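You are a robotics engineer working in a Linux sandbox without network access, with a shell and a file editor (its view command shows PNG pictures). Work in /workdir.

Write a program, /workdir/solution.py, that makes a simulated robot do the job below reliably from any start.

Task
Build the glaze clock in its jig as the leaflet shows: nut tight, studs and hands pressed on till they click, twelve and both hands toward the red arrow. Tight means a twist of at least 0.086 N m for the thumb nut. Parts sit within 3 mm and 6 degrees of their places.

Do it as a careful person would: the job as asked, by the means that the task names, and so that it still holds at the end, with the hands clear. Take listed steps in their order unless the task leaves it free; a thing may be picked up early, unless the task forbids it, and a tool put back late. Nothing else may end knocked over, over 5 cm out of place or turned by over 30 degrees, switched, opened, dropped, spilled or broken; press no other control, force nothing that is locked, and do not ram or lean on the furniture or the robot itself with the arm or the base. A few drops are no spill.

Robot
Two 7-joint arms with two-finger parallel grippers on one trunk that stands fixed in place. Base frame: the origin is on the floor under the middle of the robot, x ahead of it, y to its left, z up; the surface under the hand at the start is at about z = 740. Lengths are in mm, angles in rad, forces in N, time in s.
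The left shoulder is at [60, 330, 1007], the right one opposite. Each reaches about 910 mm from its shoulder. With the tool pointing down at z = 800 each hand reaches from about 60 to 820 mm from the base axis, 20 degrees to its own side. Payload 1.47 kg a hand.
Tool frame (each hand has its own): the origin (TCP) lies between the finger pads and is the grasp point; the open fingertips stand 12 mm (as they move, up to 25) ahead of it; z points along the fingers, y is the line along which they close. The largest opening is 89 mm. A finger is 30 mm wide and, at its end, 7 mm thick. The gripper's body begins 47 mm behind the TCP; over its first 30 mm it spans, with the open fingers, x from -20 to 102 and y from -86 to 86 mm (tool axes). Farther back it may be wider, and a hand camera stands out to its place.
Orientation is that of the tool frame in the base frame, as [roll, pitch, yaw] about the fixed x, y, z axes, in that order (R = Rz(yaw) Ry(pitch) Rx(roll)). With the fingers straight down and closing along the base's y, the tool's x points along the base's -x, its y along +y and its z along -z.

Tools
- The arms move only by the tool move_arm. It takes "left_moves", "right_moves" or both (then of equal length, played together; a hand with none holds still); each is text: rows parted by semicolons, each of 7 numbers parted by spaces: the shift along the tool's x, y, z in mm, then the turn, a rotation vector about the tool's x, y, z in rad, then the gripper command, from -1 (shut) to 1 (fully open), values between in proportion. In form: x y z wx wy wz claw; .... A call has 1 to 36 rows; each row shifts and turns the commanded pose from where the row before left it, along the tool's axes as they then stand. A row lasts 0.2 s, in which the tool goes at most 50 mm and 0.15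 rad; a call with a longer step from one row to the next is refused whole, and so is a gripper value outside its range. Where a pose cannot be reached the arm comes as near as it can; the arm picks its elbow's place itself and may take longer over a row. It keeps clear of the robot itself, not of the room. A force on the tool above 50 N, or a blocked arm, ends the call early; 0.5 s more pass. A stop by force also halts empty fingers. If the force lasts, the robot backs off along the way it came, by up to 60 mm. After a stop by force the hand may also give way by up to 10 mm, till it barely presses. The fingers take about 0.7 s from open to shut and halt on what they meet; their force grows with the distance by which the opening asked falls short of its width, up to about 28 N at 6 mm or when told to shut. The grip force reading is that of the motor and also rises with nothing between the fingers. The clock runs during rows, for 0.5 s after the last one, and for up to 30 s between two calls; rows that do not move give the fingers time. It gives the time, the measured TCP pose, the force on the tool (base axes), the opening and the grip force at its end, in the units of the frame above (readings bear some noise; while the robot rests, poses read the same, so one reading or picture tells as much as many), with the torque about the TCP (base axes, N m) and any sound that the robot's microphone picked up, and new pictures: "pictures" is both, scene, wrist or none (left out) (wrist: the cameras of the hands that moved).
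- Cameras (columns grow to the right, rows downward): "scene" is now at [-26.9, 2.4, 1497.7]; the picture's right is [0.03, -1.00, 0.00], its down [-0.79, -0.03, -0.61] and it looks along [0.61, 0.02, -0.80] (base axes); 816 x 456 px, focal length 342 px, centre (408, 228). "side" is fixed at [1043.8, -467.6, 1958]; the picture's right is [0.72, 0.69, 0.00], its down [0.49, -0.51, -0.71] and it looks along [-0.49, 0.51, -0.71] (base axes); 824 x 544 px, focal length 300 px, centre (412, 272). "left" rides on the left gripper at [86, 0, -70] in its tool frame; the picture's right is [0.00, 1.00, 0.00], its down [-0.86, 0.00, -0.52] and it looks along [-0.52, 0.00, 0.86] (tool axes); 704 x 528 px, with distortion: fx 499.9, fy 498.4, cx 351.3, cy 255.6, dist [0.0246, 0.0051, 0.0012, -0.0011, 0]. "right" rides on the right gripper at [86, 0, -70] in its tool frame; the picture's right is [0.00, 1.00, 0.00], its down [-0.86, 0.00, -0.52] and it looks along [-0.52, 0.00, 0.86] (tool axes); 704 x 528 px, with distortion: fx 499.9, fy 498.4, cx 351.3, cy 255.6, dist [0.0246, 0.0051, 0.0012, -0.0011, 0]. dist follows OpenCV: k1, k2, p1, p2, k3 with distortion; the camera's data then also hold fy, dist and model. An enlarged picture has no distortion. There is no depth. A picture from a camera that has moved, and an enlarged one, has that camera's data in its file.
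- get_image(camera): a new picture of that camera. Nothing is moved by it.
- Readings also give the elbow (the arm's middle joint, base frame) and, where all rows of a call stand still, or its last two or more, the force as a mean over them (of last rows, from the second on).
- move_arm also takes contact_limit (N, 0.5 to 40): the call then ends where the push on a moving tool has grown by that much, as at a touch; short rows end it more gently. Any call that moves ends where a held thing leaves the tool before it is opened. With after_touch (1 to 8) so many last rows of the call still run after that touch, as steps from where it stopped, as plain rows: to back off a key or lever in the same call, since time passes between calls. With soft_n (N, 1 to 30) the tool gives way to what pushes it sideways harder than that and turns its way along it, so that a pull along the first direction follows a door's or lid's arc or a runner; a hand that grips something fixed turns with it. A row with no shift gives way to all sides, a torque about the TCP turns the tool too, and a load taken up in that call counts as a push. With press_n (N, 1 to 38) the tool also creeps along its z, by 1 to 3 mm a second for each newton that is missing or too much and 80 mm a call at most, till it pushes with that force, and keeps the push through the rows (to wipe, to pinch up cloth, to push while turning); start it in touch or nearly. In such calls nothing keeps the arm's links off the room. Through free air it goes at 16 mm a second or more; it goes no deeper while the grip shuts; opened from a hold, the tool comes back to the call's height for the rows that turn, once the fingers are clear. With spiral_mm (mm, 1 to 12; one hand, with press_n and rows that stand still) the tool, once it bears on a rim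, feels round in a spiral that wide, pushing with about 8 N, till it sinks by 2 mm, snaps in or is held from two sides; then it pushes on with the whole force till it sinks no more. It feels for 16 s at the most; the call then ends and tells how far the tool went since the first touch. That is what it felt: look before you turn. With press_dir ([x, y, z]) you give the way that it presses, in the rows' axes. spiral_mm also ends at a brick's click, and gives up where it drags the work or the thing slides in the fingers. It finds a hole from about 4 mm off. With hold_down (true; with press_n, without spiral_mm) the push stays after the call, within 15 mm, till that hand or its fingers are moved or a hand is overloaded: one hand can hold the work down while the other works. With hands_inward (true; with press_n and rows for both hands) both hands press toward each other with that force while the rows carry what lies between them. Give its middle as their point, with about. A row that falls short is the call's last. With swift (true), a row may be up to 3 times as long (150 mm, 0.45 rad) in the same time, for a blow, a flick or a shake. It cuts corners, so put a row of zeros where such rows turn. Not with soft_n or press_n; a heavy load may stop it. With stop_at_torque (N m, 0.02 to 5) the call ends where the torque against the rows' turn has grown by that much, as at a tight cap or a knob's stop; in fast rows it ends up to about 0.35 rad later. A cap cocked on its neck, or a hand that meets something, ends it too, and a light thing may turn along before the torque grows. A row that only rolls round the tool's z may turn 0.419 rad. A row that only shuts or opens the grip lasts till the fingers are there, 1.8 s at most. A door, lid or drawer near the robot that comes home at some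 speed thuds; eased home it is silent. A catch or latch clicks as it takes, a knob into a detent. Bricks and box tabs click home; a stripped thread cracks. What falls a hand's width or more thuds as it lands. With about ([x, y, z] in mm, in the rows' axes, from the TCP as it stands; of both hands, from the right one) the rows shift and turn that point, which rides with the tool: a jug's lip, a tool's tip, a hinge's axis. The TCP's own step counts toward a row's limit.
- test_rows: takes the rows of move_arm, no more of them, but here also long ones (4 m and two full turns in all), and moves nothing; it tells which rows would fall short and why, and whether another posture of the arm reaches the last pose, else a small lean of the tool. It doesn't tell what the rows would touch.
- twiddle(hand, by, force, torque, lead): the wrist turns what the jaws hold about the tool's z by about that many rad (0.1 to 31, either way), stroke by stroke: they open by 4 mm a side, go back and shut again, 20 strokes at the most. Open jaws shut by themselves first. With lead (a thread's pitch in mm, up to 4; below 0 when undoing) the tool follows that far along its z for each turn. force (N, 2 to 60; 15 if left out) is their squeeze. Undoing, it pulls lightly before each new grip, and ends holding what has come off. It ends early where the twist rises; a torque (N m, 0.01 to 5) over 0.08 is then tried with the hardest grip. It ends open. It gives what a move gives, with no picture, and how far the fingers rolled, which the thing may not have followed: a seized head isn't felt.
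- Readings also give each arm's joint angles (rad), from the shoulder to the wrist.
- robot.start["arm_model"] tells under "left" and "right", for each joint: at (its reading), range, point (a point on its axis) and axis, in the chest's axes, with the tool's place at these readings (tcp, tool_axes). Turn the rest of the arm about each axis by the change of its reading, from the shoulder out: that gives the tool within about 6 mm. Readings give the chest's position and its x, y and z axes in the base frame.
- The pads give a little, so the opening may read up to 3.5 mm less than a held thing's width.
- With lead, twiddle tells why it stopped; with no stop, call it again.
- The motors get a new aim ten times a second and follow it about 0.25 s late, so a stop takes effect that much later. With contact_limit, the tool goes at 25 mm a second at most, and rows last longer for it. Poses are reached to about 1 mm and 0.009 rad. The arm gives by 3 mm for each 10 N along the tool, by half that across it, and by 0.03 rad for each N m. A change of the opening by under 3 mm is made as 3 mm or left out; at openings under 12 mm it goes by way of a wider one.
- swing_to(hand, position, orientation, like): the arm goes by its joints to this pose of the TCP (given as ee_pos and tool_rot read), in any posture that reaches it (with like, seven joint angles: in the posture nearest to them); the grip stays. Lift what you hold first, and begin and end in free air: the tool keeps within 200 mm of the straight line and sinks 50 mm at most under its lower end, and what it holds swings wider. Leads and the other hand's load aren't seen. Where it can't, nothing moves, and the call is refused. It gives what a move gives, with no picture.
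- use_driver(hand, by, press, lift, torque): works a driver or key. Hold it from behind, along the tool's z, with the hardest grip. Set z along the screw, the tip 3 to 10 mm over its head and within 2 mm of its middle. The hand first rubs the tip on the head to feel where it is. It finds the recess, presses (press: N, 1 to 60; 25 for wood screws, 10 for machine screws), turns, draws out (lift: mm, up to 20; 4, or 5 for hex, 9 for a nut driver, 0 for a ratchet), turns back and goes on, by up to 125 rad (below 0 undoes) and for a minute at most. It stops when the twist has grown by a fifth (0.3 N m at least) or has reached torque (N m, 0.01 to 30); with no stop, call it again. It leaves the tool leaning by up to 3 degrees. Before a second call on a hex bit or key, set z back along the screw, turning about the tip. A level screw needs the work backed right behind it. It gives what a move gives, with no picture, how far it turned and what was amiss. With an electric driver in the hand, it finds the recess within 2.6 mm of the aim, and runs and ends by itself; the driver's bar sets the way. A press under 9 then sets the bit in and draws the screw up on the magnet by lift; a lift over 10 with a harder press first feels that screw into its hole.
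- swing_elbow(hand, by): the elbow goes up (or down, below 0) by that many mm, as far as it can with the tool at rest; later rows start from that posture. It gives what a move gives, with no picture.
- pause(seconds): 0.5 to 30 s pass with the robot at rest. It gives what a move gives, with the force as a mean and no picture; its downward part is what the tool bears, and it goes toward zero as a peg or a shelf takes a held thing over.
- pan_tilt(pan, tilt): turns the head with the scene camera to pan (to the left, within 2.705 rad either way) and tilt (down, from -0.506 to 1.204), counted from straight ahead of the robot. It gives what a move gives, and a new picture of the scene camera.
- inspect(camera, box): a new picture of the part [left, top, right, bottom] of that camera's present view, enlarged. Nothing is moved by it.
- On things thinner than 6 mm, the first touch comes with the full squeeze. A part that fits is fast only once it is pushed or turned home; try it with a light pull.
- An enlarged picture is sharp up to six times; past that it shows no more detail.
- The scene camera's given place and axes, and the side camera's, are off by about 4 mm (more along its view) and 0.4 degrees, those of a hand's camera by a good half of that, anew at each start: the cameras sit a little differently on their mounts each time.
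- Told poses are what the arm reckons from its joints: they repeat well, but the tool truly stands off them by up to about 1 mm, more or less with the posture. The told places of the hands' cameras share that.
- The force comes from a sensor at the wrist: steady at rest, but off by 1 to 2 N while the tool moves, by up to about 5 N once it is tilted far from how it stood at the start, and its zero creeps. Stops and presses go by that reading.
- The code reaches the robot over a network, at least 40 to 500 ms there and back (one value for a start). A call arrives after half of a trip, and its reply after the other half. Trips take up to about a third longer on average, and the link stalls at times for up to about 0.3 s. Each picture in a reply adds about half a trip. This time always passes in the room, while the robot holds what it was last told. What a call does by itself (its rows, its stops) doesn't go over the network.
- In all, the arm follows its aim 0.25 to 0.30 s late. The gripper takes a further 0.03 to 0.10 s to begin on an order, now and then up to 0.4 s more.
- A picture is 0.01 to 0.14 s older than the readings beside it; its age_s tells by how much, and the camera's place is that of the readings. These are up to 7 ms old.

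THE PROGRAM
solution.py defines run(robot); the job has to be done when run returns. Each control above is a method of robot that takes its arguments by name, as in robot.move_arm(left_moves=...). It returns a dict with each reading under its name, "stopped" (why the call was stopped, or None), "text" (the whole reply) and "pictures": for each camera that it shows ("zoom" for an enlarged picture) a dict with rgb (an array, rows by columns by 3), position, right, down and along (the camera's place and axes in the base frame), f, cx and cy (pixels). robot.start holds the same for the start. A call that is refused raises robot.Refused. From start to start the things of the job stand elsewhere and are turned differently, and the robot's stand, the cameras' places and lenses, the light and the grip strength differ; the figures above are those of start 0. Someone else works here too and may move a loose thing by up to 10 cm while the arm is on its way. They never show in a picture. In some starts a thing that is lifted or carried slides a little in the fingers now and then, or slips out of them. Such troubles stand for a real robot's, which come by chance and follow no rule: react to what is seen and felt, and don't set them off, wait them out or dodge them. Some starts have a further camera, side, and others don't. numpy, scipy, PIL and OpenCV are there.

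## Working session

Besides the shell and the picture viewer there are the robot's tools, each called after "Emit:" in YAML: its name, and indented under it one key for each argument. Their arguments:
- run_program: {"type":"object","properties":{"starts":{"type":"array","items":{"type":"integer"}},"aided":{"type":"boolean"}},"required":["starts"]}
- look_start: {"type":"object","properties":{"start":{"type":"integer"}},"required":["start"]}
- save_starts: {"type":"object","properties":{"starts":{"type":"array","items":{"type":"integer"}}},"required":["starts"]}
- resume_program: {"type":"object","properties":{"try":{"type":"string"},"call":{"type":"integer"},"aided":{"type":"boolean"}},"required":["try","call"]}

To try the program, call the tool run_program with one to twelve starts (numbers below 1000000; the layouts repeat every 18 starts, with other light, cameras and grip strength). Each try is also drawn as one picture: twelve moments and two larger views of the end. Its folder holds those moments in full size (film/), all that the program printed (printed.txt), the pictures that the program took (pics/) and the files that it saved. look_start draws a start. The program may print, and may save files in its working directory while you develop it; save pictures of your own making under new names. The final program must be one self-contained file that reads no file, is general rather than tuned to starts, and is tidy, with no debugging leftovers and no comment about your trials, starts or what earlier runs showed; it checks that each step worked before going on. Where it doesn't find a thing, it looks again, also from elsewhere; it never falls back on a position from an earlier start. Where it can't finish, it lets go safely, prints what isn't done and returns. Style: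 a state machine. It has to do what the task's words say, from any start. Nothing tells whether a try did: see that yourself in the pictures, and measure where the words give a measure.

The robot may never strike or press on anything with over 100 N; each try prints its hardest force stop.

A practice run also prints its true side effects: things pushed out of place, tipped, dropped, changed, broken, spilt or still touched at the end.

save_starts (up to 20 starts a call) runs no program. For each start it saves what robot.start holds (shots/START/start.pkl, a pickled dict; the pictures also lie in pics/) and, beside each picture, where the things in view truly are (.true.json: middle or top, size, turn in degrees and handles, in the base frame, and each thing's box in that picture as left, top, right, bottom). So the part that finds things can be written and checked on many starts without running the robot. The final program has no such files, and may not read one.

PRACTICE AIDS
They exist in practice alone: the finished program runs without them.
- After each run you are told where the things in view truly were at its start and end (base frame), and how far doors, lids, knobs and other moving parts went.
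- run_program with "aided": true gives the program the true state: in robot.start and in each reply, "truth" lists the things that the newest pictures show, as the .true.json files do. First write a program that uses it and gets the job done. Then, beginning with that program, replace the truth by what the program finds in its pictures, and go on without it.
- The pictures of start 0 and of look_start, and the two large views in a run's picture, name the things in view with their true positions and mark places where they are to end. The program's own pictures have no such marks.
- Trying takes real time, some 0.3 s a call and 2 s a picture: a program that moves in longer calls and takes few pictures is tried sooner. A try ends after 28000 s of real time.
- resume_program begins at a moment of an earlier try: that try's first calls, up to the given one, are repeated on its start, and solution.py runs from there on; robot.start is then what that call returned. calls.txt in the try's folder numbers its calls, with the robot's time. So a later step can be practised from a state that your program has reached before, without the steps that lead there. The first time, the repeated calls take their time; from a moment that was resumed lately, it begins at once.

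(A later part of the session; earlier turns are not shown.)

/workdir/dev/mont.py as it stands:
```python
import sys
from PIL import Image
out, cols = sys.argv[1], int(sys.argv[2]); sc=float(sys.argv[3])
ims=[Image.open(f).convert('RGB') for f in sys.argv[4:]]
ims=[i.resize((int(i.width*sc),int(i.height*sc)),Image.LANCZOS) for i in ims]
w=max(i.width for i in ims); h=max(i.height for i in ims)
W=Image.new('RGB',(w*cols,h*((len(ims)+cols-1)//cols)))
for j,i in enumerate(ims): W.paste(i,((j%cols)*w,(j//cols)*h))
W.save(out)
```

Emit:
run_program:
  starts: [55,56,40,43,62,46,47,48]

```text
start 55: the program ran to its end; ended at 1483 s after 735 calls; force stops 0; side effects: none; picture: runs/010_start55/film.png
truly, at the start (base frame, mm): clock movement middle [508.0, 308.0, 765.0], turned -69.0 degrees; clock face middle [699.0, 441.0, 750.0], turned -73.0 degrees; brass washer middle [575.0, -73.0, 759.0], turned -92.0 degrees; thumb nut middle [573.0, -119.0, 762.0], turned -92.0 degrees; hour stud middle [592.0, -35.0, 748.0], turned -36.0 degrees; hour stud middle [811.0, -116.0, 748.0], turned 131.0 degrees; hour stud middle [721.0, -362.0, 748.0], turned -49.0 degrees; hour stud middle [640.0, -258.0, 748.0], turned 96.0 degrees; hour stud middle [675.0, 0.0, 748.0], turned 47.0 degrees; hour stud middle [522.0, -97.0, 748.0], turned -45.0 degrees; hour stud middle [692.0, -300.0, 748.0], turned 14.0 degrees; hour stud middle [792.0, 102.0, 748.0], turned 50.0 degrees; hour stud middle [512.0, 60.0, 748.0], turned -96.0 degrees; hour stud middle [759.0, -295.0, 748.0], turned -82.0 degrees; hour stud middle [623.0, 193.0, 751.0], turned -69.0 degrees; hour stud middle [814.0, 95.0, 748.0], turned -164.0 degrees
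truly, at the end (base frame, mm): clock movement middle [675.0, 100.0, 777.0], turned -90.0 degrees; clock face middle [666.0, 99.0, 778.0], turned -92.0 degrees; brass washer middle [666.0, 100.0, 775.0], turned -57.0 degrees; thumb nut middle [666.0, 100.0, 780.0], turned -86.0 degrees; hour stud middle [727.0, 98.0, 779.0], turned 81.0 degrees; hour stud middle [718.0, 67.0, 779.0], turned 32.0 degrees; hour stud middle [695.0, 46.0, 779.0], turned 20.0 degrees; hour stud middle [664.0, 38.0, 779.0], turned -16.0 degrees; hour stud middle [634.0, 47.0, 779.0], turned 142.0 degrees; hour stud middle [612.0, 70.0, 779.0], turned 125.0 degrees; hour stud middle [605.0, 101.0, 779.0], turned 97.0 degrees; hour stud middle [614.0, 131.0, 779.0], turned 102.0 degrees; hour stud middle [637.0, 153.0, 779.0], turned 19.0 degrees; hour stud middle [668.0, 160.0, 779.0], turned 5.0 degrees; hour stud middle [698.0, 151.0, 779.0], turned -57.0 degrees; hour stud middle [720.0, 128.0, 779.0], turned 149.0 degrees
The clock is built.

start 56: the program ran to its end; ended at 1240 s after 702 calls; force stops 0; side effects: none; picture: runs/010_start56/film.png
truly, at the start (base frame, mm): clock movement middle [328.0, 127.0, 765.0], turned -12.0 degrees; clock face middle [506.0, 310.0, 750.0], turned 7.0 degrees; brass washer middle [353.0, -102.0, 759.0], turned -92.0 degrees; thumb nut middle [351.0, -148.0, 762.0], turned -92.0 degrees; hour stud middle [303.0, -156.0, 748.0], turned -15.0 degrees; hour stud middle [583.0, 50.0, 750.0], turned 22.0 degrees; hour stud middle [473.0, -37.0, 748.0], turned 60.0 degrees; hour stud middle [620.0, -294.0, 748.0], turned 94.0 degrees; hour stud middle [439.0, -71.0, 748.0], turned 27.0 degrees; hour stud middle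 [567.0, -234.0, 748.0], turned -124.0 degrees; hour stud middle [321.0, -38.0, 748.0], turned 4.0 degrees; hour stud middle [306.0, -183.0, 748.0], turned 39.0 degrees; hour stud middle [567.0, -78.0, 748.0], turned -141.0 degrees; hour stud middle [307.0, -371.0, 748.0], turned -86.0 degrees; hour stud middle [306.0, -80.0, 748.0], turned 91.0 degrees; hour stud middle [307.0, 34.0, 748.0], turned -110.0 degrees
truly, at the end (base frame, mm): clock movement middle [475.0, 50.0, 777.0], turned -90.0 degrees; clock face middle [466.0, 50.0, 778.0], turned -92.0 degrees; brass washer middle [466.0, 50.0, 775.0], turned -90.0 degrees; thumb nut middle [466.0, 50.0, 780.0], turned -95.0 degrees; hour stud middle [527.0, 48.0, 779.0], turned 78.0 degrees; hour stud middle [517.0, 18.0, 779.0], turned -132.0 degrees; hour stud middle [494.0, -4.0, 779.0], turned -16.0 degrees; hour stud middle [464.0, -11.0, 779.0], turned -16.0 degrees; hour stud middle [433.0, -2.0, 779.0], turned -21.0 degrees; hour stud middle [412.0, 21.0, 779.0], turned 105.0 degrees; hour stud middle [405.0, 52.0, 779.0], turned 79.0 degrees; hour stud middle [414.0, 82.0, 779.0], turned 47.0 degrees; hour stud middle [437.0, 104.0, 779.0], turned 21.0 degrees; hour stud middle [468.0, 111.0, 779.0], turned -10.0 degrees; hour stud middle [498.0, 102.0, 779.0], turned 136.0 degrees; hour stud middle [519.0, 79.0, 779.0], turned 114.0 degrees
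All parts are on, but the hour hand does not point to the arrow.

start 40: the program ran to its end; ended at 1470 s after 789 calls; force stops 0; side effects: none; picture: runs/010_start40/film.png
truly, at the start (base frame, mm): clock movement middle [503.0, 33.0, 765.0], turned 4.0 degrees; clock face middle [591.0, 429.0, 750.0], turned -152.0 degrees; brass washer middle [561.0, -94.0, 759.0], turned -90.0 degrees; thumb nut middle [561.0, -140.0, 762.0], turned -90.0 degrees; hour stud middle [445.0, -109.0, 748.0], turned -112.0 degrees; hour stud middle [672.0, -340.0, 748.0], turned 45.0 degrees; hour stud middle [606.0, -278.0, 748.0], turned 110.0 degrees; hour stud middle [794.0, 45.0, 748.0], turned -123.0 degrees; hour stud middle [494.0, -59.0, 748.0], turned -63.0 degrees; hour stud middle [664.0, -87.0, 750.0], turned 163.0 degrees; hour stud middle [625.0, -3.0, 748.0], turned 58.0 degrees; hour stud middle [768.0, -54.0, 748.0], turned -152.0 degrees; hour stud middle [602.0, 227.0, 748.0], turned 162.0 degrees; hour stud middle [785.0, -172.0, 748.0], turned -155.0 degrees; hour stud middle [818.0, -217.0, 748.0], turned 91.0 degrees; hour stud middle [708.0, -2.0, 748.0], turned 11.0 degrees
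truly, at the end (base frame, mm): clock movement middle [674.0, 100.0, 777.0], turned -89.0 degrees; clock face middle [666.0, 100.0, 778.0], turned -90.0 degrees; brass washer middle [666.0, 100.0, 775.0], turned -70.0 degrees; thumb nut middle [665.0, 100.0, 780.0], turned -84.0 degrees; hour stud middle [727.0, 100.0, 779.0], turned 77.0 degrees; hour stud middle [718.0, 70.0, 779.0], turned 52.0 degrees; hour stud middle [696.0, 47.0, 779.0], turned 21.0 degrees; hour stud middle [665.0, 39.0, 779.0], turned 152.0 degrees; hour stud middle [635.0, 47.0, 779.0], turned 158.0 degrees; hour stud middle [613.0, 70.0, 779.0], turned -51.0 degrees; hour stud middle [605.0, 100.0, 779.0], turned 96.0 degrees; hour stud middle [613.0, 131.0, 779.0], turned 52.0 degrees; hour stud middle [635.0, 153.0, 779.0], turned 23.0 degrees; hour stud middle [666.0, 161.0, 779.0], turned 10.0 degrees; hour stud middle [696.0, 153.0, 779.0], turned 144.0 degrees; hour stud middle [718.0, 131.0, 779.0], turned -53.0 degrees
The clock is built.

start 43: the program ran to its end; ended at 1219 s after 683 calls; force stops 0; side effects: none; picture: runs/010_start43/film.png
truly, at the start (base frame, mm): clock movement middle [419.0, 205.0, 765.0], turned -30.0 degrees; clock face middle [569.0, 314.0, 750.0], turned -2.0 degrees; brass washer middle [398.0, -156.0, 759.0], turned -90.0 degrees; thumb nut middle [398.0, -202.0, 762.0], turned -90.0 degrees; hour stud middle [366.0, 9.0, 748.0], turned 10.0 degrees; hour stud middle [592.0, -35.0, 750.0], turned 97.0 degrees; hour stud middle [353.0, -320.0, 748.0], turned 20.0 degrees; hour stud middle [462.0, -55.0, 748.0], turned -137.0 degrees; hour stud middle [383.0, 119.0, 748.0], turned 171.0 degrees; hour stud middle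 [348.0, -93.0, 748.0], turned -71.0 degrees; hour stud middle [646.0, -364.0, 748.0], turned -36.0 degrees; hour stud middle [649.0, -59.0, 748.0], turned -6.0 degrees; hour stud middle [311.0, 143.0, 748.0], turned 97.0 degrees; hour stud middle [349.0, -216.0, 748.0], turned 41.0 degrees; hour stud middle [421.0, -35.0, 749.0], turned -115.0 degrees; hour stud middle [410.0, -120.0, 748.0], turned 140.0 degrees
truly, at the end (base frame, mm): clock movement middle [524.0, 50.0, 777.0], turned -89.0 degrees; clock face middle [516.0, 50.0, 778.0], turned -89.0 degrees; brass washer middle [515.0, 50.0, 775.0], turned -95.0 degrees; thumb nut middle [515.0, 50.0, 780.0], turned -80.0 degrees; hour stud middle [577.0, 50.0, 779.0], turned 83.0 degrees; hour stud middle [569.0, 20.0, 779.0], turned 57.0 degrees; hour stud middle [547.0, -3.0, 779.0], turned 34.0 degrees; hour stud middle [516.0, -11.0, 779.0], turned -4.0 degrees; hour stud middle [486.0, -4.0, 779.0], turned -38.0 degrees; hour stud middle [463.0, 18.0, 779.0], turned 116.0 degrees; hour stud middle [455.0, 49.0, 779.0], turned 111.0 degrees; hour stud middle [463.0, 79.0, 779.0], turned 74.0 degrees; hour stud middle [485.0, 102.0, 779.0], turned 42.0 degrees; hour stud middle [515.0, 111.0, 779.0], turned -3.0 degrees; hour stud middle [546.0, 103.0, 779.0], turned -4.0 degrees; hour stud middle [568.0, 81.0, 779.0], turned 168.0 degrees
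The clock is built.

start 62: the program ran to its end; ended at 1286 s after 714 calls; force stops 0; side effects: none; picture: runs/010_start62/film.png
truly, at the start (base frame, mm): clock movement middle [498.0, 242.0, 765.0], turned -22.0 degrees; clock face middle [668.0, 399.0, 750.0], turned -155.0 degrees; brass washer middle [541.0, -61.0, 759.0], turned -88.0 degrees; thumb nut middle [543.0, -107.0, 762.0], turned -88.0 degrees; hour stud middle [585.0, -20.0, 748.0], turned 146.0 degrees; hour stud middle [496.0, -46.0, 748.0], turned -2.0 degrees; hour stud middle [447.0, -121.0, 748.0], turned 89.0 degrees; hour stud middle [521.0, -352.0, 748.0], turned 133.0 degrees; hour stud middle [508.0, 38.0, 748.0], turned 8.0 degrees; hour stud middle [796.0, 108.0, 748.0], turned 146.0 degrees; hour stud middle [783.0, -127.0, 748.0], turned -107.0 degrees; hour stud middle [717.0, -327.0, 748.0], turned -35.0 degrees; hour stud middle [624.0, -140.0, 750.0], turned 157.0 degrees; hour stud middle [811.0, -276.0, 748.0], turned 143.0 degrees; hour stud middle [777.0, -250.0, 748.0], turned -45.0 degrees; hour stud middle [617.0, -62.0, 748.0], turned 111.0 degrees
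truly, at the end (base frame, mm): clock movement middle [674.0, 100.0, 777.0], turned -88.0 degrees; clock face middle [666.0, 100.0, 778.0], turned -90.0 degrees; brass washer middle [665.0, 100.0, 775.0], turned -69.0 degrees; thumb nut middle [665.0, 100.0, 780.0], turned -76.0 degrees; hour stud middle [727.0, 100.0, 779.0], turned 113.0 degrees; hour stud middle [718.0, 69.0, 779.0], turned 68.0 degrees; hour stud middle [696.0, 47.0, 779.0], turned 44.0 degrees; hour stud middle [666.0, 39.0, 779.0], turned 9.0 degrees; hour stud middle [635.0, 47.0, 779.0], turned 156.0 degrees; hour stud middle [613.0, 69.0, 779.0], turned 89.0 degrees; hour stud middle [605.0, 100.0, 779.0], turned -120.0 degrees; hour stud middle [613.0, 130.0, 779.0], turned 52.0 degrees; hour stud middle [635.0, 153.0, 779.0], turned -88.0 degrees; hour stud middle [666.0, 161.0, 779.0], turned -27.0 degrees; hour stud middle [696.0, 153.0, 779.0], turned 144.0 degrees; hour stud middle [719.0, 130.0, 779.0], turned 180.0 degrees
The clock is built.

start 46: the program ran to its end; ended at 978 s after 507 calls; force stops 0; side effects: none; picture: runs/010_start46/film.png
truly, at the start (base frame, mm): clock movement middle [397.0, 52.0, 765.0], turned 63.0 degrees; clock face middle [538.0, 371.0, 750.0], turned 33.0 degrees; brass washer middle [420.0, -118.0, 759.0], turned -87.0 degrees; thumb nut middle [422.0, -164.0, 762.0], turned -87.0 degrees; hour stud middle [651.0, 137.0, 750.0], turned -119.0 degrees; hour stud middle [687.0, 35.0, 748.0], turned -20.0 degrees; hour stud middle [718.0, -153.0, 748.0], turned 86.0 degrees; hour stud middle [696.0, -28.0, 748.0], turned -36.0 degrees; hour stud middle [430.0, 165.0, 748.0], turned 147.0 degrees; hour stud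 middle [700.0, 22.0, 748.0], turned 153.0 degrees; hour stud middle [705.0, -119.0, 748.0], turned 16.0 degrees; hour stud middle [533.0, -76.0, 748.0], turned -4.0 degrees; hour stud middle [512.0, 152.0, 748.0], turned -31.0 degrees; hour stud middle [507.0, -346.0, 748.0], turned -61.0 degrees; hour stud middle [570.0, -341.0, 748.0], turned -155.0 degrees; hour stud middle [476.0, -315.0, 748.0], turned -95.0 degrees
truly, at the end (base frame, mm): clock movement middle [555.0, 50.0, 782.0], turned -99.0 degrees; clock face middle [545.0, 52.0, 784.0], turned -103.0 degrees; brass washer middle [545.0, 51.0, 781.0], turned 112.0 degrees; thumb nut middle [546.0, 52.0, 786.0], turned -99.0 degrees; hour stud middle [605.0, 38.0, 780.0], turned 37.0 degrees; hour stud middle [409.0, -46.0, 748.0], turned 50.0 degrees; hour stud middle [718.0, -153.0, 748.0], turned 86.0 degrees; hour stud middle [700.0, 22.0, 748.0], turned 153.0 degrees; hour stud middle [705.0, -119.0, 748.0], turned 16.0 degrees; hour stud middle [533.0, -76.0, 748.0], turned -4.0 degrees; hour stud middle [507.0, -346.0, 748.0], turned -61.0 degrees; hour stud middle [570.0, -341.0, 748.0], turned -155.0 degrees; hour stud middle [476.0, -315.0, 748.0], turned -95.0 degrees; hour hand middle [438.0, -209.0, 762.0], turned -87.0 degrees; minute hand middle [449.0, -255.0, 764.0], turned -87.0 degrees; fittings board middle [443.0, -186.0, 751.0], turned -87.0 degrees
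Not fitted: orange stud, yellow stud, green stud, teal stud, blue stud, purple stud, pink stud, white stud, tan stud, brown stud, black stud, hour hand, minute hand; the face does not show where it should.

start 47: the program ran to its end; ended at 1248 s after 651 calls; force stops 0; side effects: none; picture: runs/010_start47/film.png
truly, at the start (base frame, mm): clock movement middle [339.0, 83.0, 765.0], turned 180.0 degrees; clock face middle [467.0, 293.0, 750.0], turned 97.0 degrees; brass washer middle [425.0, -126.0, 759.0], turned -90.0 degrees; thumb nut middle [425.0, -172.0, 762.0], turned -90.0 degrees; hour stud middle [493.0, -34.0, 750.0], turned -116.0 degrees; hour stud middle [532.0, -396.0, 748.0], turned -94.0 degrees; hour stud middle [373.0, -72.0, 748.0], turned 19.0 degrees; hour stud middle [323.0, -175.0, 748.0], turned -64.0 degrees; hour stud middle [384.0, -31.0, 748.0], turned -26.0 degrees; hour stud middle [563.0, -71.0, 748.0], turned -31.0 degrees; hour stud middle [634.0, -363.0, 748.0], turned -28.0 degrees; hour stud middle [435.0, -36.0, 750.0], turned 68.0 degrees; hour stud middle [480.0, -376.0, 748.0], turned 166.0 degrees; hour stud middle [393.0, 89.0, 748.0], turned 171.0 degrees; hour stud middle [497.0, -332.0, 748.0], turned 150.0 degrees; hour stud middle [399.0, -310.0, 748.0], turned -167.0 degrees
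truly, at the end (base frame, mm): clock movement middle [524.0, 50.0, 777.0], turned -89.0 degrees; clock face middle [516.0, 50.0, 778.0], turned -90.0 degrees; brass washer middle [515.0, 50.0, 775.0], turned -60.0 degrees; thumb nut middle [515.0, 50.0, 780.0], turned -91.0 degrees; hour stud middle [577.0, 50.0, 779.0], turned -64.0 degrees; hour stud middle [569.0, 20.0, 779.0], turned 46.0 degrees; hour stud middle [546.0, -2.0, 779.0], turned 43.0 degrees; hour stud middle [516.0, -11.0, 779.0], turned -7.0 degrees; hour stud middle [485.0, -2.0, 779.0], turned -38.0 degrees; hour stud middle [463.0, 20.0, 779.0], turned 114.0 degrees; hour stud middle [455.0, 50.0, 779.0], turned 77.0 degrees; hour stud middle [463.0, 81.0, 779.0], turned 75.0 degrees; hour stud middle [485.0, 103.0, 779.0], turned 39.0 degrees; hour stud middle [516.0, 111.0, 779.0], turned 42.0 degrees; hour stud middle [546.0, 103.0, 779.0], turned -178.0 degrees; hour stud middle [569.0, 81.0, 779.0], turned -71.0 degrees
The clock is built.

start 48: the program ran to its end; ended at 611 s after 419 calls; force stops 0; side effects: none; picture: runs/010_start48/film.png
truly, at the start (base frame, mm): clock movement middle [508.0, 25.0, 765.0], turned -153.0 degrees; clock face middle [629.0, 391.0, 750.0], turned 20.0 degrees; brass washer middle [526.0, -156.0, 759.0], turned -84.0 degrees; thumb nut middle [531.0, -202.0, 762.0], turned -84.0 degrees; hour stud middle [684.0, -67.0, 748.0], turned -10.0 degrees; hour stud middle [447.0, -207.0, 748.0], turned -62.0 degrees; hour stud middle [562.0, -53.0, 748.0], turned 13.0 degrees; hour stud middle [594.0, -98.0, 748.0], turned -19.0 degrees; hour stud middle [695.0, 148.0, 748.0], turned -19.0 degrees; hour stud middle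 [689.0, -381.0, 748.0], turned -17.0 degrees; hour stud middle [560.0, -109.0, 750.0], turned -76.0 degrees; hour stud middle [806.0, -213.0, 748.0], turned 35.0 degrees; hour stud middle [578.0, 226.0, 748.0], turned 5.0 degrees; hour stud middle [651.0, -71.0, 748.0], turned 4.0 degrees; hour stud middle [783.0, 58.0, 748.0], turned 13.0 degrees; hour stud middle [794.0, -35.0, 748.0], turned -98.0 degrees
truly, at the end (base frame, mm): clock movement middle [675.0, 50.0, 777.0], turned -90.0 degrees; clock face middle [593.0, 70.0, 782.0], turned -67.0 degrees; brass washer middle [526.0, -156.0, 759.0], turned -84.0 degrees; thumb nut middle [531.0, -202.0, 762.0], turned -84.0 degrees; hour stud middle [684.0, -67.0, 748.0], turned -10.0 degrees; hour stud middle [447.0, -207.0, 748.0], turned -62.0 degrees; hour stud middle [562.0, -53.0, 748.0], turned 13.0 degrees; hour stud middle [594.0, -98.0, 748.0], turned -19.0 degrees; hour stud middle [502.0, 150.0, 748.0], turned 21.0 degrees; hour stud middle [689.0, -381.0, 748.0], turned -17.0 degrees; hour stud middle [560.0, -109.0, 750.0], turned -76.0 degrees; hour stud middle [806.0, -213.0, 748.0], turned 35.0 degrees; hour stud middle [578.0, 226.0, 748.0], turned 5.0 degrees; hour stud middle [651.0, -71.0, 748.0], turned 4.0 degrees; hour stud middle [794.0, -35.0, 748.0], turned -98.0 degrees; hour hand middle [550.0, -246.0, 762.0], turned -84.0 degrees
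Not fitted: face, washer, nut, red stud, orange stud, yellow stud, green stud, teal stud, blue stud, purple stud, pink stud, white stud, tan stud, brown stud, black stud, hour hand, minute hand; the face does not show from near.
```

```bash
cd /workdir; python dev/sum.py 010 16
```

```text
010_start40 t=1470.2 shifts=9 rubs=2 faceyaw=[0.0]..[0.002] hands=['-0.006', '-0.004']
  L582 t755.1 SEARCH blue stud
  L603 t764.3 LOCATE blue stud: the blue stud does not show from near
  L615 t772.3 SEARCH blue stud
010_start43 t=1218.9 shifts=8 rubs=2 faceyaw=[-0.005]..[0.011] hands=['-0.023', '-0.002']
010_start46 t=977.5 shifts=13 rubs=1 faceyaw=[-0.009]..[-0.046] hands=[]
  L343 t475.1 TAKE_STUD orange stud: the fingers met something beside the orange stud
  L372 t497.8 TAKE_STUD orange stud: the fingers met something beside the orange stud
  L396 t523.2 TAKE_STUD orange stud: the fingers met something beside the orange stud
  L463 t599.0 PUT_IN_STUD orange stud: the face does not show where it should
  L510 t658.8 PUT_IN_STUD orange stud: the face does not show where it should
  L559 t718.9 PUT_IN_STUD orange stud: the face does not show where it should
  L660 t819.6 PUT_IN_STUD orange stud: the face does not show where it should
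  L724 t893.9 PUT_IN_STUD orange stud: the face does not show where it should
  L747 t918.5 TAKE_STUD orange stud: the orange stud is no longer where it was
  L786 t959.6 PUT_IN_STUD orange stud: the face does not show where it should
010_start47 t=1247.3 shifts=6 rubs=5 faceyaw=[-0.001]..[0.001] hands=['-0.019', '-0.005']
  L438 t552.3 SEARCH green stud
  L447 t556.2 LOCATE green stud: the green stud does not show from near
010_start48 t=611.0 shifts=1 rubs=5 faceyaw=[]..[] hands=[]
  L137 t102.4 FIT_FACE face: ow 2 (left hand): the held thing left the tool; the commanded pose is now the measured one
  L138 t102.4 FIT_FACE face: the face has left the fingers
  L148 t108.4 SEARCH face
  L184 t162.6 LOCATE face: the face does not show from near
  L196 t170.9 SEARCH face
  L226 t211.7 SEARCH face: the face is nowhere to be seen
  L234 t217.5 SEARCH face
  L270 t268.3 SEARCH face: the face is nowhere to be seen
  L278 t272.9 SEARCH face
  L320 t338.1 LOCATE face: the face does not show from near
  L330 t342.9 SEARCH face
  L358 t382.0 SEARCH face: the face is nowhere to be seen
  L366 t386.7 SEARCH face
  L399 t435.6 SEARCH face: the face is nowhere to be seen
  L407 t440.4 SEARCH face
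  L437 t479.6 SEARCH face: the face is nowhere to be seen
010_start55 t=1482.8 shifts=10 rubs=2 faceyaw=[-0.004]..[-0.03] hands=['-0.011', '-0.005']
010_start56 t=1239.6 shifts=11 rubs=8 faceyaw=[0.001]..[-0.032] hands=['-0.125', '-0.003']
010_start62 t=1285.5 shifts=9 rubs=2 faceyaw=[0.004]..[-0.002] hands=['-0.005', '-0.002']
  L348 t456.8 SEARCH yellow stud
```

```bash
cd /workdir && sed -n 322,463p runs/010_start46/log.txt | cut -c1-200
```

```text
   456.1 l move11  p[298.9, 419.2, 959.9] w49.9 F[-0.3, -0.1, -0.1] q3=-0.414 e110 
   459.5 r move13  p[653.9, 17.7, 823.1] w89.0 F[0.0, 0.6, 0.1] q3=0.143 e20 
   460.3 r move1  p[655.1, 17.7, 823.3] w89.0 F[0.1, 0.1, 0.3] q3=0.141 e20 
   461.1 r move1  p[655.0, 17.9, 825.5] w89.0 F[0.1, 0.0, 0.1] q3=0.143 e21 
      saw orange stud [688.3  38.8 748. ] axis [-0.26 -0.97 -0.03] merit 0.94 score 1.36
      saw green stud [699.3 -25.9 748. ] axis [-0.76 -0.64 -0.03] merit 0.94 score 1.44
      saw blue stud [700.7  25.3 748. ] axis [-0.17 -0.98 -0.03] merit 0.86 score 1.45
n033_located_orange_stud at [688.3  38.8 748. ]
== TAKE_STUD orange stud
      grip cost 3.1 -> 43.6 room -4.5 right slide 0.0 width 20.7 gap 9 lean 0.35 roll -0.79
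      grip cost 3.1 -> 42.3 room -4.3 right slide 0.0 width 20.7 gap 9 lean 0.17 roll 2.36
      grip cost 3.7 -> 34.3 room -3.2 right slide 0.0 width 20.7 gap 9 lean 0.52 roll -0.79
      grip cost 4.6 -> 34.1 room -3.1 right slide 0.0 width 20.7 gap 9 lean 0.75 roll -0.80
   468.6 r move10  p[680.9, 36.1, 822.7] w57.6 F[-0.2, 0.8, 0.1] q3=-0.611 e73 
   469.9 r swin {'by': 400} p[680.8, 36.2, 822.0] w57.6 F[0.1, 0.6, 0.3] q3=-0.276 e23 right hand out of reach, approached as far as the arm can: row 1
   470.8 r move1  p[680.5, 35.8, 800.7] w57.6 F[0.0, 0.1, -0.2] q3=-0.29 e26 
n034_take_orange_stud share 0.80/79 at [688.6  38.8 748. ]
      moved by [0.29 0.01 0.  ]
   472.1 r move1  p[680.8, 35.8, 801.1] w29.4 F[0.1, 0.3, 0.1] q3=-0.29 e26 
   472.9 r move1  p[681.4, 35.7, 791.7] w29.4 F[0.2, 0.8, 0.2] q3=-0.295 e27 
   475.1 r move7 {'contact_limit': 5.0} p[682.0, 36.1, 775.4] w29.4 F[0.0, 0.4, 0.1] q3=-0.302 e28 stopped in row 7 (right hand): the force on the tool changed by as much as was asked; the commanded p
!! the fingers met something beside the orange stud
== RECOVER orange stud
   476.8 l move1  p[297.8, 418.7, 958.6] w56.0 F[-0.5, -0.2, 0.0] q3=-0.414 e110 
   477.6 l move1  p[297.9, 418.3, 998.8] w56.0 F[-0.4, -0.5, -0.5] q3=-0.372 e110 
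   478.6 r move1  p[681.1, 36.9, 775.8] w35.5 F[1.2, 0.5, 1.0] q3=-0.298 e28 
   479.4 r move1  p[662.9, 38.3, 809.3] w35.2 F[11.2, -2.1, 4.4] q3=-0.311 e29 
== NEXT_PART orange stud
== LOCATE orange stud
   482.4 r move12  p[647.2, 26.1, 824.2] w89.0 F[0.0, 0.0, 0.0] q3=0.367 e51 
   483.2 r move1  p[647.5, 25.5, 823.7] w89.0 F[0.4, 0.1, 0.0] q3=0.37 e52 
   484.1 r move1  p[655.4, 19.5, 826.9] w89.0 F[0.1, 0.3, 0.2] q3=0.372 e51 
      saw orange stud [688.5  38.8 748. ] axis [-0.26 -0.96 -0.03] merit 0.94 score 1.37
      saw green stud [699.5 -25.8 748. ] axis [-0.76 -0.65 -0.03] merit 0.94 score 1.48
      saw blue stud [701.   25.3 748. ] axis [-0.19 -0.98 -0.03] merit 0.86 score 1.46
n035_located_orange_stud at [688.5  38.8 748. ]
== TAKE_STUD orange stud
      grip cost 3.1 -> 42.3 room -4.3 right slide 0.0 width 20.7 gap 9 lean 0.35 roll -0.79
      grip cost 3.1 -> 41.3 room -4.2 right slide 0.0 width 20.7 gap 9 lean 0.17 roll 2.35
      grip cost 3.7 -> 38.5 room -3.3 right slide 0.0 width 20.7 gap 9 lean 0.52 roll -0.79
      grip cost 4.3 -> 37.3 room -3.6 right slide 0.0 width 21.1 gap 9 lean 0.52 roll -1.06
      grip cost 5.2 -> 36.7 room -3.4 right slide 0.0 width 21.1 gap 5 lean 0.35 roll -1.05
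      grip cost 5.8 -> 35.7 room -3.1 right slide 0.0 width 21.1 gap 5 lean 0.52 roll -1.06
   492.6 r move15  p[686.1, 34.1, 821.8] w54.1 F[-0.1, 0.3, -0.1] q3=-0.105 e10 
   493.6 r move1  p[686.1, 34.5, 801.6] w54.1 F[0.0, 0.1, -0.7] q3=-0.115 e10 
n036_take_orange_stud share 0.84/79 at [689.1  38.4 748. ]
      moved by [ 0.54 -0.43  0.  ]
   494.7 r move1  p[686.1, 34.4, 801.5] w25.9 F[0.0, 0.2, -0.2] q3=-0.115 e10 
   495.5 r move1  p[686.9, 34.8, 792.6] w25.9 F[0.0, 0.2, 0.2] q3=-0.126 e12 
   497.8 r move7 {'contact_limit': 5.0} p[688.9, 34.4, 774.7] w25.6 F[3.0, 0.1, -0.4] q3=-0.131 e11 stopped in row 7 (right hand): the force on the tool changed by as much as was asked; the commanded 
!! the fingers met something beside the orange stud
== RECOVER orange stud
   498.8 l move1  p[298.1, 418.7, 999.1] w62.1 F[-0.4, -0.1, 0.0] q3=-0.374 e110 
   499.6 l move1  p[297.4, 418.7, 1039.1] w62.1 F[-0.3, -0.2, -0.4] q3=-0.34 e108 
   500.6 r move1  p[689.0, 33.2, 775.6] w31.4 F[4.2, 0.7, 0.0] q3=-0.127 e12 
   501.6 r move1  p[670.1, 46.4, 811.6] w31.7 F[-0.2, 0.5, 1.0] q3=-0.124 e12 
== NEXT_PART orange stud
== LOCATE orange stud
   504.8 r move13  p[655.8, 18.3, 827.1] w89.0 F[0.2, -0.3, 0.3] q3=0.349 e48 
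      saw orange stud [688.8  38.3 748. ] axis [-0.32 -0.95 -0.03] merit 0.95 score 1.40
      saw green stud [699.4 -26.  748. ] axis [-0.76 -0.64 -0.03] merit 0.94 score 1.51
      saw blue stud [700.8  25.1 748. ] axis [-0.18 -0.98 -0.03] merit 0.86 score 1.45
n037_located_orange_stud at [688.8  38.3 748. ]
== TAKE_STUD orange stud
      grip cost 3.1 -> 33.7 room -3.3 right slide 0.0 width 20.7 gap 9 lean 0.17 roll 2.30
   515.0 r move24  p[692.8, 31.0, 836.7] w57.9 F[-0.1, 0.4, -0.5] q3=0.641 e43 
   515.9 r move1  p[692.6, 31.4, 837.2] w57.9 F[-0.2, -0.5, -0.3] q3=0.642 e44 
   516.6 r move1  p[691.5, 32.4, 837.4] w57.9 F[-0.2, -0.3, -0.1] q3=0.642 e45 
   518.2 r move1  p[691.3, 32.0, 800.5] w57.9 F[0.0, -0.3, -0.2] q3=0.621 e48 
n038_take_orange_stud share 0.75/71 at [689.2  37.9 748. ]
      moved by [ 0.43 -0.41  0.  ]
   520.3 r move1  p[691.6, 32.3, 799.6] w30.1 F[-0.1, -0.2, -0.3] q3=0.621 e49 
   521.1 r move1  p[691.7, 32.7, 789.3] w30.1 F[0.3, -0.2, 0.6] q3=0.627 e52 
   523.2 r move7 {'contact_limit': 5.0} p[693.4, 32.2, 778.1] w30.1 F[0.0, -0.2, 0.7] q3=0.614 e50 stopped in row 7 (right hand): the force on the tool changed by as much as was asked; the commanded p
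!! the fingers met something beside the orange stud
== RECOVER orange stud
   524.2 l move1  p[297.5, 418.8, 1039.3] w67.8 F[-0.8, 0.2, 0.1] q3=-0.34 e108 
   525.0 l move1  p[297.8, 418.1, 1079.7] w67.8 F[0.0, 0.0, -0.1] q3=-0.312 e104 
   525.8 r move1  p[692.1, 32.0, 777.8] w35.8 F[0.2, -0.3, -0.2] q3=0.616 e51 
   527.4 r move1  p[692.1, 31.8, 816.1] w35.8 F[0.1, -0.2, 0.2] q3=0.628 e50 
== NEXT_PART orange stud
== LOCATE orange stud
   533.8 r move25  p[655.8, 18.9, 829.9] w89.0 F[0.2, 0.4, 0.2] q3=0.319 e44 
   534.6 r move1  p[655.8, 18.9, 829.7] w89.0 F[0.0, 0.3, 0.3] q3=0.319 e44 
   535.4 r move1  p[656.8, 19.1, 827.3] w89.0 F[0.1, 0.0, 0.4] q3=0.318 e44 
      saw orange stud [688.3  38.7 748. ] axis [-0.28 -0.96 -0.03] merit 0.95 score 1.38
      saw green stud [699.4 -25.9 748. ] axis [-0.78 -0.63 -0.03] merit 0.94 score 1.51
      saw blue stud [700.9  25.5 748. ] axis [-0.19 -0.98 -0.03] merit 0.86 score 1.50
n039_located_orange_stud at [688.3  38.7 748. ]
== TAKE_STUD orange stud
      grip cost 3.1 -> 42.4 room -3.9 right slide 0.0 width 20.7 gap 9 lean 0.35 roll -0.80
      grip cost 3.1 -> 41.2 room -3.7 right slide 0.0 width 20.7 gap 9 lean 0.17 roll 2.34
      grip cost 3.7 -> 41.0 room -3.1 right slide 0.0 width 20.7 gap 9 lean 0.52 roll -0.81
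      grip cost 4.6 -> 38.1 room -3.1 right slide 0.0 width 20.7 gap 9 lean 0.75 roll -0.81
   543.7 r move10  p[681.5, 34.8, 820.9] w57.6 F[-0.1, 0.5, 0.0] q3=-0.354 e35 
   545.3 r move1  p[681.3, 36.1, 821.3] w57.6 F[0.0, 0.4, 0.0] q3=-0.354 e35 
   546.1 r move1  p[680.2, 35.8, 822.0] w57.6 F[-0.1, 0.6, 0.0] q3=-0.354 e35 
   547.1 r move1  p[680.5, 36.1, 801.6] w57.6 F[-0.1, 0.5, 0.1] q3=-0.367 e37 
n040_take_orange_stud share 0.80/79 at [688.5  38.7 748. ]
      moved by [ 0.2  -0.03  0.  ]
   548.4 r move1  p[680.6, 36.0, 801.5] w29.4 F[-0.1, 0.4, 0.1] q3=-0.367 e37 
   549.2 r move1  p[681.4, 36.0, 791.2] w29.4 F[-0.1, 0.4, 0.3] q3=-0.368 e38 
   551.2 r move7 {'contact_limit': 5.0} p[681.4, 36.0, 772.6] w29.4 F[0.6, 0.3, 2.9] q3=-0.38 e39 
   552.2 r move1  p[681.1, 35.4, 771.2] w20.8 F[1.7, -0.7, 2.9] q3=-0.384 e40 
   557.4 r move23  p[412.1, 70.7, 791.9] w20.8 F[0.1, -0.1, 0.1] q3=0.204 e23 
   559.6 r move8 {'contact_limit': 3} p[411.8, 70.6, 769.5] w20.8 F[0.2, 0.0, -0.3] q3=0.194 e25 
   560.6 r move1  p[411.8, 70.6, 769.5] w26.2 F[0.1, -0.2, -0.3] q3=0.194 e25 
   561.6 r move1  p[412.4, 70.7, 814.7] w26.2 F[0.0, 0.1, 0.2] q3=0.213 e22 
== NEXT_PART orange stud
== LOCATE orange stud
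   563.6 r move7  p[374.5, 41.5, 827.5] w89.0 F[0.3, 0.1, 0.5] q3=0.298 e14 
      saw orange stud [399.   68.4 748. ] axis [ 0.46 -0.89 -0.03] merit 0.86 score 1.32
n041_located_orange_stud at [399.   68.4 748. ]
== TAKE_STUD orange stud
      grip cost -6.0 -> -6.0 room 7.3 right slide 3.6 width 6.8 gap 5 lean 0.00 roll 1.16
   567.1 r move12  p[391.8, 82.0, 796.9] w40.3 F[-0.1, -0.2, 0.1] q3=0.466 e53 
n042_take_orange_stud share 0.96/73 at [399.2  69.  748. ]
      moved by [0.26 0.66 0.  ]
   568.4 r move1  p[392.0, 81.8, 797.0] w12.2 F[0.1, -0.3, 0.2] q3=0.466 e53 
   569.2 r move1  p[390.9, 85.6, 787.2] w12.5 F[-0.1, 0.0, 0.0] q3=0.457 e56 
   571.2 r move7 {'contact_limit': 5.0} p[390.9, 85.6, 767.2] w12.5 F[0.3, -0.5, -0.1] q3=0.438 e58 
   572.2 r move2 {'contact_limit': 5.0} p[392.3, 82.4, 766.9] w12.5 F[0.2, -0.1, 0.0] q3=0.438 e58 
   573.2 r move1  p[392.3, 82.4, 767.0] w6.7 F[0.2, 0.0, 0.0] q3=0.438 e58 
== HAND_OVER orange stud
   580.8 r move35  p[535.8, -110.1, 824.7] w6.7 F[0.8, 0.7, 0.7] q3=0.243 e19 
   584.0 l move12  p[530.2, -8.3, 899.4] w44.2 F[-1.4, 0.2, 0.6] q3=-0.26 e24 
   585.2 l move3  p[531.0, -43.8, 864.6] w44.2 F[-1.4, 0.3, 0.6] q3=-0.208 e27 
n043_offered_orange_stud share 0.98/56 at [535.2 -84.5 822.8]
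      offer change [-0.55  0.2   0.78] [-0.047 -0.011  0.   ]
   586.6 l move1  p[529.4, -51.3, 852.4] w28.2 F[-0.9, -0.4, 0.5] q3=-0.222 e30 
   588.4 l move6 {'contact_limit': 5.0} p[529.4, -63.0, 842.7] w28.2 F[-1.0, 0.2, 0.5] q3=-0.206 e31 
   589.4 l move1  p[529.5, -62.7, 842.7] w15.4 F[-1.0, 0.6, 0.8] q3=-0.206 e31 
   590.4 r move1  p[535.5, -110.4, 824.2] w16.0 F[0.5, 0.7, 0.5] q3=0.243 e19 
   591.4 l move2  p[529.1, -44.2, 859.5] w15.4 F[-1.2, -0.3, 0.6] q3=-0.225 e29 
   592.4 r move2  p[535.5, -145.7, 860.3] w16.0 F[0.8, 1.0, 0.8] q3=0.201 e13 
== PUT_IN_STUD orange stud
   596.0 r move15  p[298.8, -420.2, 959.5] w16.0 F[0.2, -0.3, -0.2] q3=-0.054 e14 
   599.0 l move12  p[611.5, 18.6, 824.2] w15.4 F[-0.1, -0.5, 1.3] q3=-0.503 e61 
n044_held_orange_stud share 0.97/39 at [616.2  15.7 794.3]
      held change [ 0.48 -0.07  0.4 ] [ 0.    -0.016 -0.   ]
      face shift [-0.24 -0.34  0.39] share 0.22/97 yaw -0.062
!! the face does not show where it should
```

```bash
cd /workdir && python dev/mont.py /tmp/m.png 2 0.8 runs/010_start46/n033*.jpg runs/010_start46/n034*.jpg runs/010_start46/n035*.jpg runs/010_start46/n044*.jpg; sed -n 120,200p runs/010_start48/log.txt | cut -c1-220
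```

```text
n012_held_face share 0.23/88 at [664.7  50.9 819.3]
      held change [ 0.08 -0.19 -1.42] [ 0.015  0.026 -0.003]
   93.2 l move1  p[593.2, 9.2, 838.0] w5.3 F[-3.0, 0.1, 2.1] q3=0.562 e67 
   96.4 l move13 {'contact_limit': 3} p[593.0, 9.2, 806.9] w6.5 F[-2.3, 1.0, 1.2] q3=0.538 e69 stopped in row 13 (left hand): the force on the tool changed by as much as was asked; the commanded pose now lies on the row'
      seat miss [-0.91 -0.06  6.23]
   97.7 l move3 {'press_n': 5} p[594.3, 9.4, 807.1] w6.5 F[-3.2, 0.9, 2.3] q3=0.538 e69 
      seat miss [0.39 0.14 6.43]
      seat miss [0.39 0.14 6.43]
   98.9 l move3 {'press_n': 5} p[594.4, 9.4, 807.2] w6.5 F[-4.1, 0.9, 1.7] q3=0.538 e68 
      seat miss [0.49 0.14 6.53]
      seat miss [0.49 0.14 6.53]
   100.2 l move3 {'press_n': 5} p[594.4, 10.0, 807.2] w6.5 F[-3.0, -0.6, 1.6] q3=0.538 e69 
      seat miss [0.49 0.74 6.53]
      seat miss [0.49 0.74 6.53]
   101.5 l move3 {'press_n': 5} p[592.7, 10.8, 807.3] w5.3 F[-2.6, 1.1, 3.7] q3=0.538 e69 
      seat miss [-1.21  1.54  6.63]
      seat miss [-1.21  1.54  6.63]
   102.4 l move3 {'press_n': 5} p[592.6, 11.1, 804.6] w0.0 F[-0.7, -0.1, 0.4] q3=0.536 e69 stopped in row 2 (left hand): the held thing left the tool; the commanded pose is now the measured one
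!! the face has left the fingers
== RECOVER face
   103.5 l move1  p[592.6, 11.2, 805.5] w5.5 F[-1.4, 1.1, 1.5] q3=0.538 e69 
   104.4 l move1  p[593.0, 12.1, 844.9] w6.0 F[0.1, 0.1, -0.5] q3=0.557 e66 
   105.3 r move1  p[300.1, -419.5, 959.6] w88.8 F[0.1, -0.1, -0.4] q3=0.023 e6 
   106.2 r move1  p[299.8, -419.3, 999.2] w88.8 F[-0.1, 0.3, -0.7] q3=0.019 e6 
== NEXT_PART face
== LOCATE face
   108.4 l move7  p[637.9, 65.2, 926.3] w88.3 F[-0.3, -0.3, -0.5] q3=0.476 e44 
n013_not_seen_face
== SEARCH face
   109.6 l move1  p[642.2, 62.6, 965.6] w88.3 F[-0.2, 0.1, -1.4] q3=0.49 e41 
n014_search_face at [588.2  70.3 758.4]
   111.1 l move1  p[669.1, 82.5, 966.1] w88.3 F[-0.4, -0.2, -0.4] q3=0.464 e42 
n015_search_face at [583.1  69.  758.5]
   113.2 l move4  p[490.0, 85.2, 953.6] w88.3 F[-0.5, -0.3, -0.5] q3=0.574 e20 
n016_search_face at [599.   66.7 758.4]
   116.1 l move9  p[300.7, 420.6, 960.5] w88.3 F[-0.4, -0.1, -0.1] q3=0.098 e25 
   119.8 r move11  p[667.2, -143.6, 966.1] w88.8 F[0.2, -0.2, 0.2] q3=0.351 e27 
n017_search_face
   123.3 r move11  p[299.6, -420.5, 959.5] w88.8 F[-0.4, 0.0, -0.4] q3=0.026 e7 
   126.6 l move9  p[666.8, 285.6, 954.2] w88.3 F[-0.4, -0.4, -0.6] q3=0.342 e23 
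n018_search_face
   130.3 l move9  p[301.1, 419.9, 960.2] w88.3 F[-0.1, 0.0, -0.5] q3=0.105 e26 
   132.6 r move8  p[489.0, -145.5, 963.6] w88.8 F[0.4, 0.2, 0.6] q3=0.387 e26 
n019_search_face
   136.1 r move8  p[300.8, -419.5, 958.3] w88.8 F[-0.1, 0.2, -0.2] q3=0.028 e7 
   137.0 r move1  p[300.8, -419.6, 958.4] w88.8 F[-0.1, 0.2, -0.3] q3=0.028 e7 
   137.9 r move1  p[300.0, -420.5, 960.4] w88.8 F[0.1, 0.2, -0.3] q3=0.03 e7 
   140.6 l move6  p[486.8, 286.4, 953.8] w88.3 F[-0.4, -0.3, -0.3] q3=0.34 e34 
n020_search_face
   143.7 l move6  p[299.9, 420.5, 959.7] w88.3 F[-0.2, -0.2, -0.4] q3=0.11 e28 
   146.3 r move9  p[666.8, -344.7, 952.2] w88.8 F[-0.1, 0.2, -0.2] q3=0.194 e12 
   147.2 r move1  p[666.7, -344.8, 952.0] w88.8 F[-0.2, -0.3, 0.4] q3=0.194 e12 
   148.1 r move1  p[667.0, -346.3, 954.3] w88.8 F[-0.1, 0.4, -0.3] q3=0.192 e12 
n021_search_face
   150.8 r move4  p[486.8, -346.0, 954.8] w88.8 F[0.1, 0.1, 0.1] q3=0.213 e22 
n022_search_face
   152.9 r move5  p[299.5, -419.9, 960.2] w88.8 F[-0.2, 0.5, -0.5] q3=0.038 e10 
   156.2 l move9  p[666.8, 488.3, 954.3] w88.3 F[-0.1, -0.2, -0.5] q3=0.182 e14 
n023_search_face
   158.8 l move4  p[489.5, 485.7, 954.3] w88.3 F[-0.1, -0.4, -0.6] q3=0.124 e9 
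n024_search_face
== LOCATE face
   162.6 l move10  p[575.3, 79.4, 932.0] w88.3 F[-0.3, -0.2, -0.4] q3=0.55 e29 
n025_not_seen_face
!! the face does not show from near
== RECOVER face
   164.6 l move1  p[575.2, 79.4, 932.0] w88.3 F[-0.4, -0.3, -0.6] q3=0.55 e29 
   165.4 l move1  p[575.5, 79.2, 971.9] w88.3 F[0.0, 0.1, 0.0] q3=0.564 e20 
   167.2 r move1  p[299.9, -419.8, 960.3] w88.8 F[-0.2, 0.0, -0.7] q3=0.042 e11 
   168.2 r move1  p[299.9, -419.8, 1000.0] w88.8 F[-0.2, 0.0, -0.3] q3=0.035 e11 
== NEXT_PART face
== LOCATE face
   169.1 l move1  p[573.2, 77.1, 932.3] w88.3 F[-0.5, -0.2, -0.5] q3=0.548 e28 
   170.0 l move1  p[573.3, 77.5, 932.3] w88.3 F[-0.4, -0.2, -0.3] q3=0.546 e28 
   170.9 l move1  p[575.3, 79.2, 932.4] w88.3 F[-0.4, -0.2, -0.3] q3=0.545 e27 
n026_not_seen_face
== SEARCH face
   172.2 l move1  p[578.6, 77.1, 965.6] w88.3 F[-0.4, -0.2, -0.7] q3=0.557 e23 
n027_search_face at [596.7  69.5 758.4]
   173.8 l move2  p[519.6, 27.8, 954.1] w88.3 F[-0.2, -0.3, -0.3] q3=0.62 e13 
n028_search_face at [602.   74.4 758.5]
```

View /tmp/m.png

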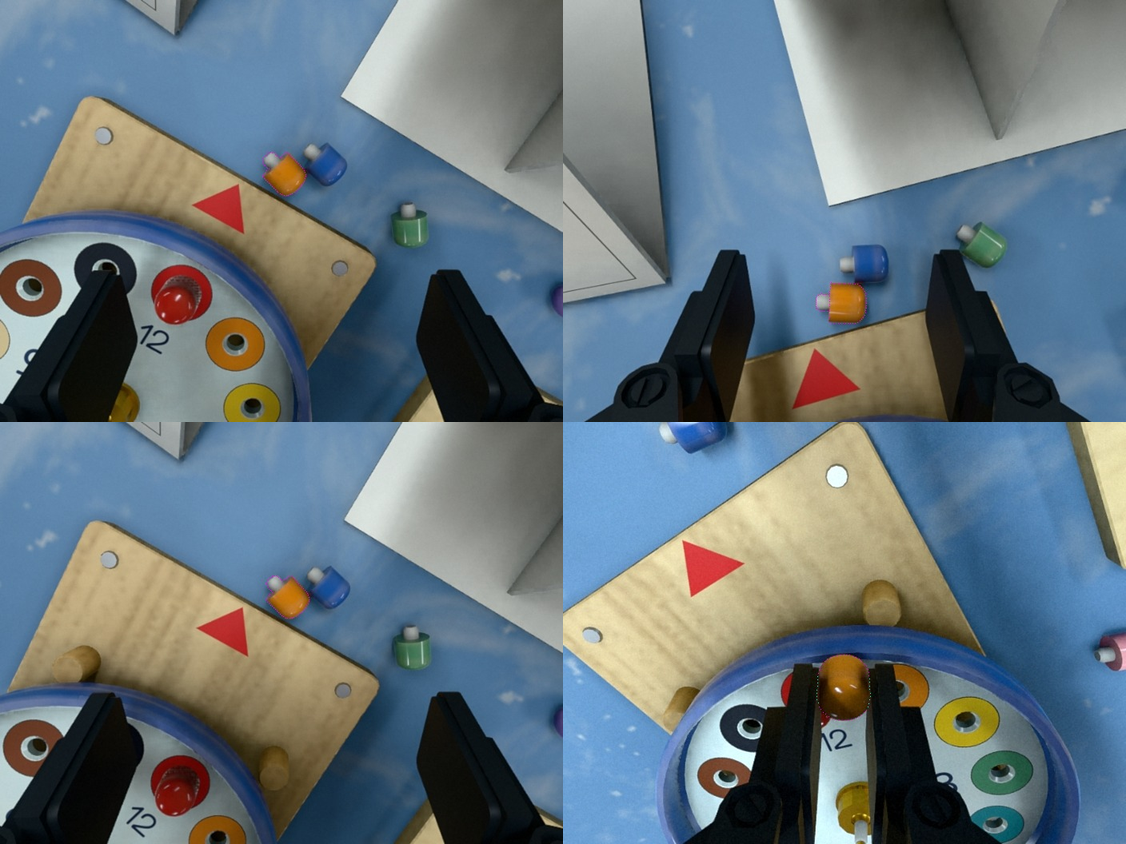

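```bash
cd /workdir && python dev/mont.py /tmp/m.png 2 0.8 runs/010_start48/n011*.jpg runs/010_start48/n012*.jpg runs/010_start48/n013*.jpg runs/010_start48/n025*.jpg; sed -n 102,121p runs/010_start48/log.txt | cut -c1-220; grep -h -A1 "held_face" runs/0{09,10}_*/log.txt | grep -v "^--" | cut -c1-100 | paste - -
```

```text
   72.4 l move1  p[501.3, 152.2, 812.9] w21.1 F[-0.4, 0.3, -0.1] q3=0.524 e41 
== NEXT_PART teal stud
== LOCATE face
   75.3 l move11  p[602.6, 386.4, 920.8] w88.8 F[0.2, 0.0, -0.1] q3=0.255 e7 
n010_located_face at [629.6 390.6 746.2]
== FIT_FACE face
      grip cost 0.3 -> 0.3 room 7.8 left slide 0.0 width 8.0 gap 16 lean 0.00 roll 0.86
   78.0 l move8  p[692.5, 337.9, 822.9] w52.1 F[0.4, 0.0, -0.1] q3=0.15 e18 
   79.0 l move1  p[692.1, 338.2, 801.4] w52.1 F[-0.2, 0.2, -0.2] q3=0.145 e18 
n011_take_face share 0.88/102 at [629.  390.4 746.2]
      moved by [-0.61 -0.22  0.  ]
   80.5 l move1  p[692.3, 338.3, 801.9] w24.0 F[-0.2, 0.3, -0.3] q3=0.145 e18 
   81.4 l move1  p[692.5, 338.3, 793.2] w24.0 F[0.0, 0.2, 0.0] q3=0.141 e18 
   83.5 l move7 {'contact_limit': 5.0} p[692.4, 338.1, 772.0] w24.0 F[0.4, 0.0, -0.2] q3=0.134 e18 
   84.8 l move1  p[692.1, 337.5, 772.8] w5.5 F[-0.3, -0.8, -0.1] q3=0.134 e18 
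   90.3 l move24  p[593.8, 8.9, 846.8] w5.3 F[-1.0, -0.4, 0.8] q3=0.567 e67 
   91.2 l move1  p[593.9, 8.9, 846.3] w5.3 F[-0.7, 0.1, 1.1] q3=0.565 e67 
   92.1 l move1  p[593.6, 9.9, 844.4] w5.3 F[-0.8, -0.3, 1.3] q3=0.569 e68 
n012_held_face share 0.23/88 at [664.7  50.9 819.3]
      held change [ 0.08 -0.19 -1.42] [ 0.015  0.026 -0.003]
n018_held_face share 0.91/93 at [6.144e+02 3.000e-01 8.119e+02]	      held change [-0.86 -0.02  6.78] [-0.066  0.003  0.007]
n014_held_face share 0.91/94 at [666.7  98.6 816.9]	      held change [ 0.02 -0.02  2.66] [-0.034 -0.009  0.009]
n012_held_face share 0.91/94 at [464.4  52.8 809.6]	      held change [-2.33 -0.79  8.01] [ 0.104 -0.014  0.006]
n010_held_face share 0.89/88 at [662.5  98.  813.9]	      held change [-1.22  0.56  5.29] [ 0.071 -0.015  0.009]
n014_held_face share 0.89/87 at [666.5  97.9 813.4]	      held change [-0.85  0.75  3.95] [ 0.054 -0.011  0.002]
n012_held_face share 0.91/86 at [515.7  51.6 811.4]	      held change [-1.04 -0.84  7.35] [ 0.091 -0.016  0.006]
n010_held_face share 0.87/93 at [564.5  51.1 814.6]	      held change [-1.91  0.11  4.04] [ 0.036 -0.014  0.004]
n012_held_face share 0.98/88 at [513.4  48.5 814.9]	      held change [0.82 1.16 3.1 ] [ 0.046  0.011 -0.01 ]
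n012_held_face share 0.23/88 at [664.7  50.9 819.3]	      held change [ 0.08 -0.19 -1.42] [ 0.015  0.026 -0.003]
n014_held_face share 0.97/93 at [665.6  99.9 810.5]	      held change [-0.74 -0.71  8.36] [-0.09  -0.007 -0.004]
n012_held_face share 0.89/94 at [463.2  47.9 812.9]	      held change [-0.3   0.94  4.54] [ 0.052 -0.013  0.002]
n010_held_face share 0.88/90 at [665.4  96.8 811.7]	      held change [-1.26  0.61  5.99] [ 0.083 -0.01   0.004]
```

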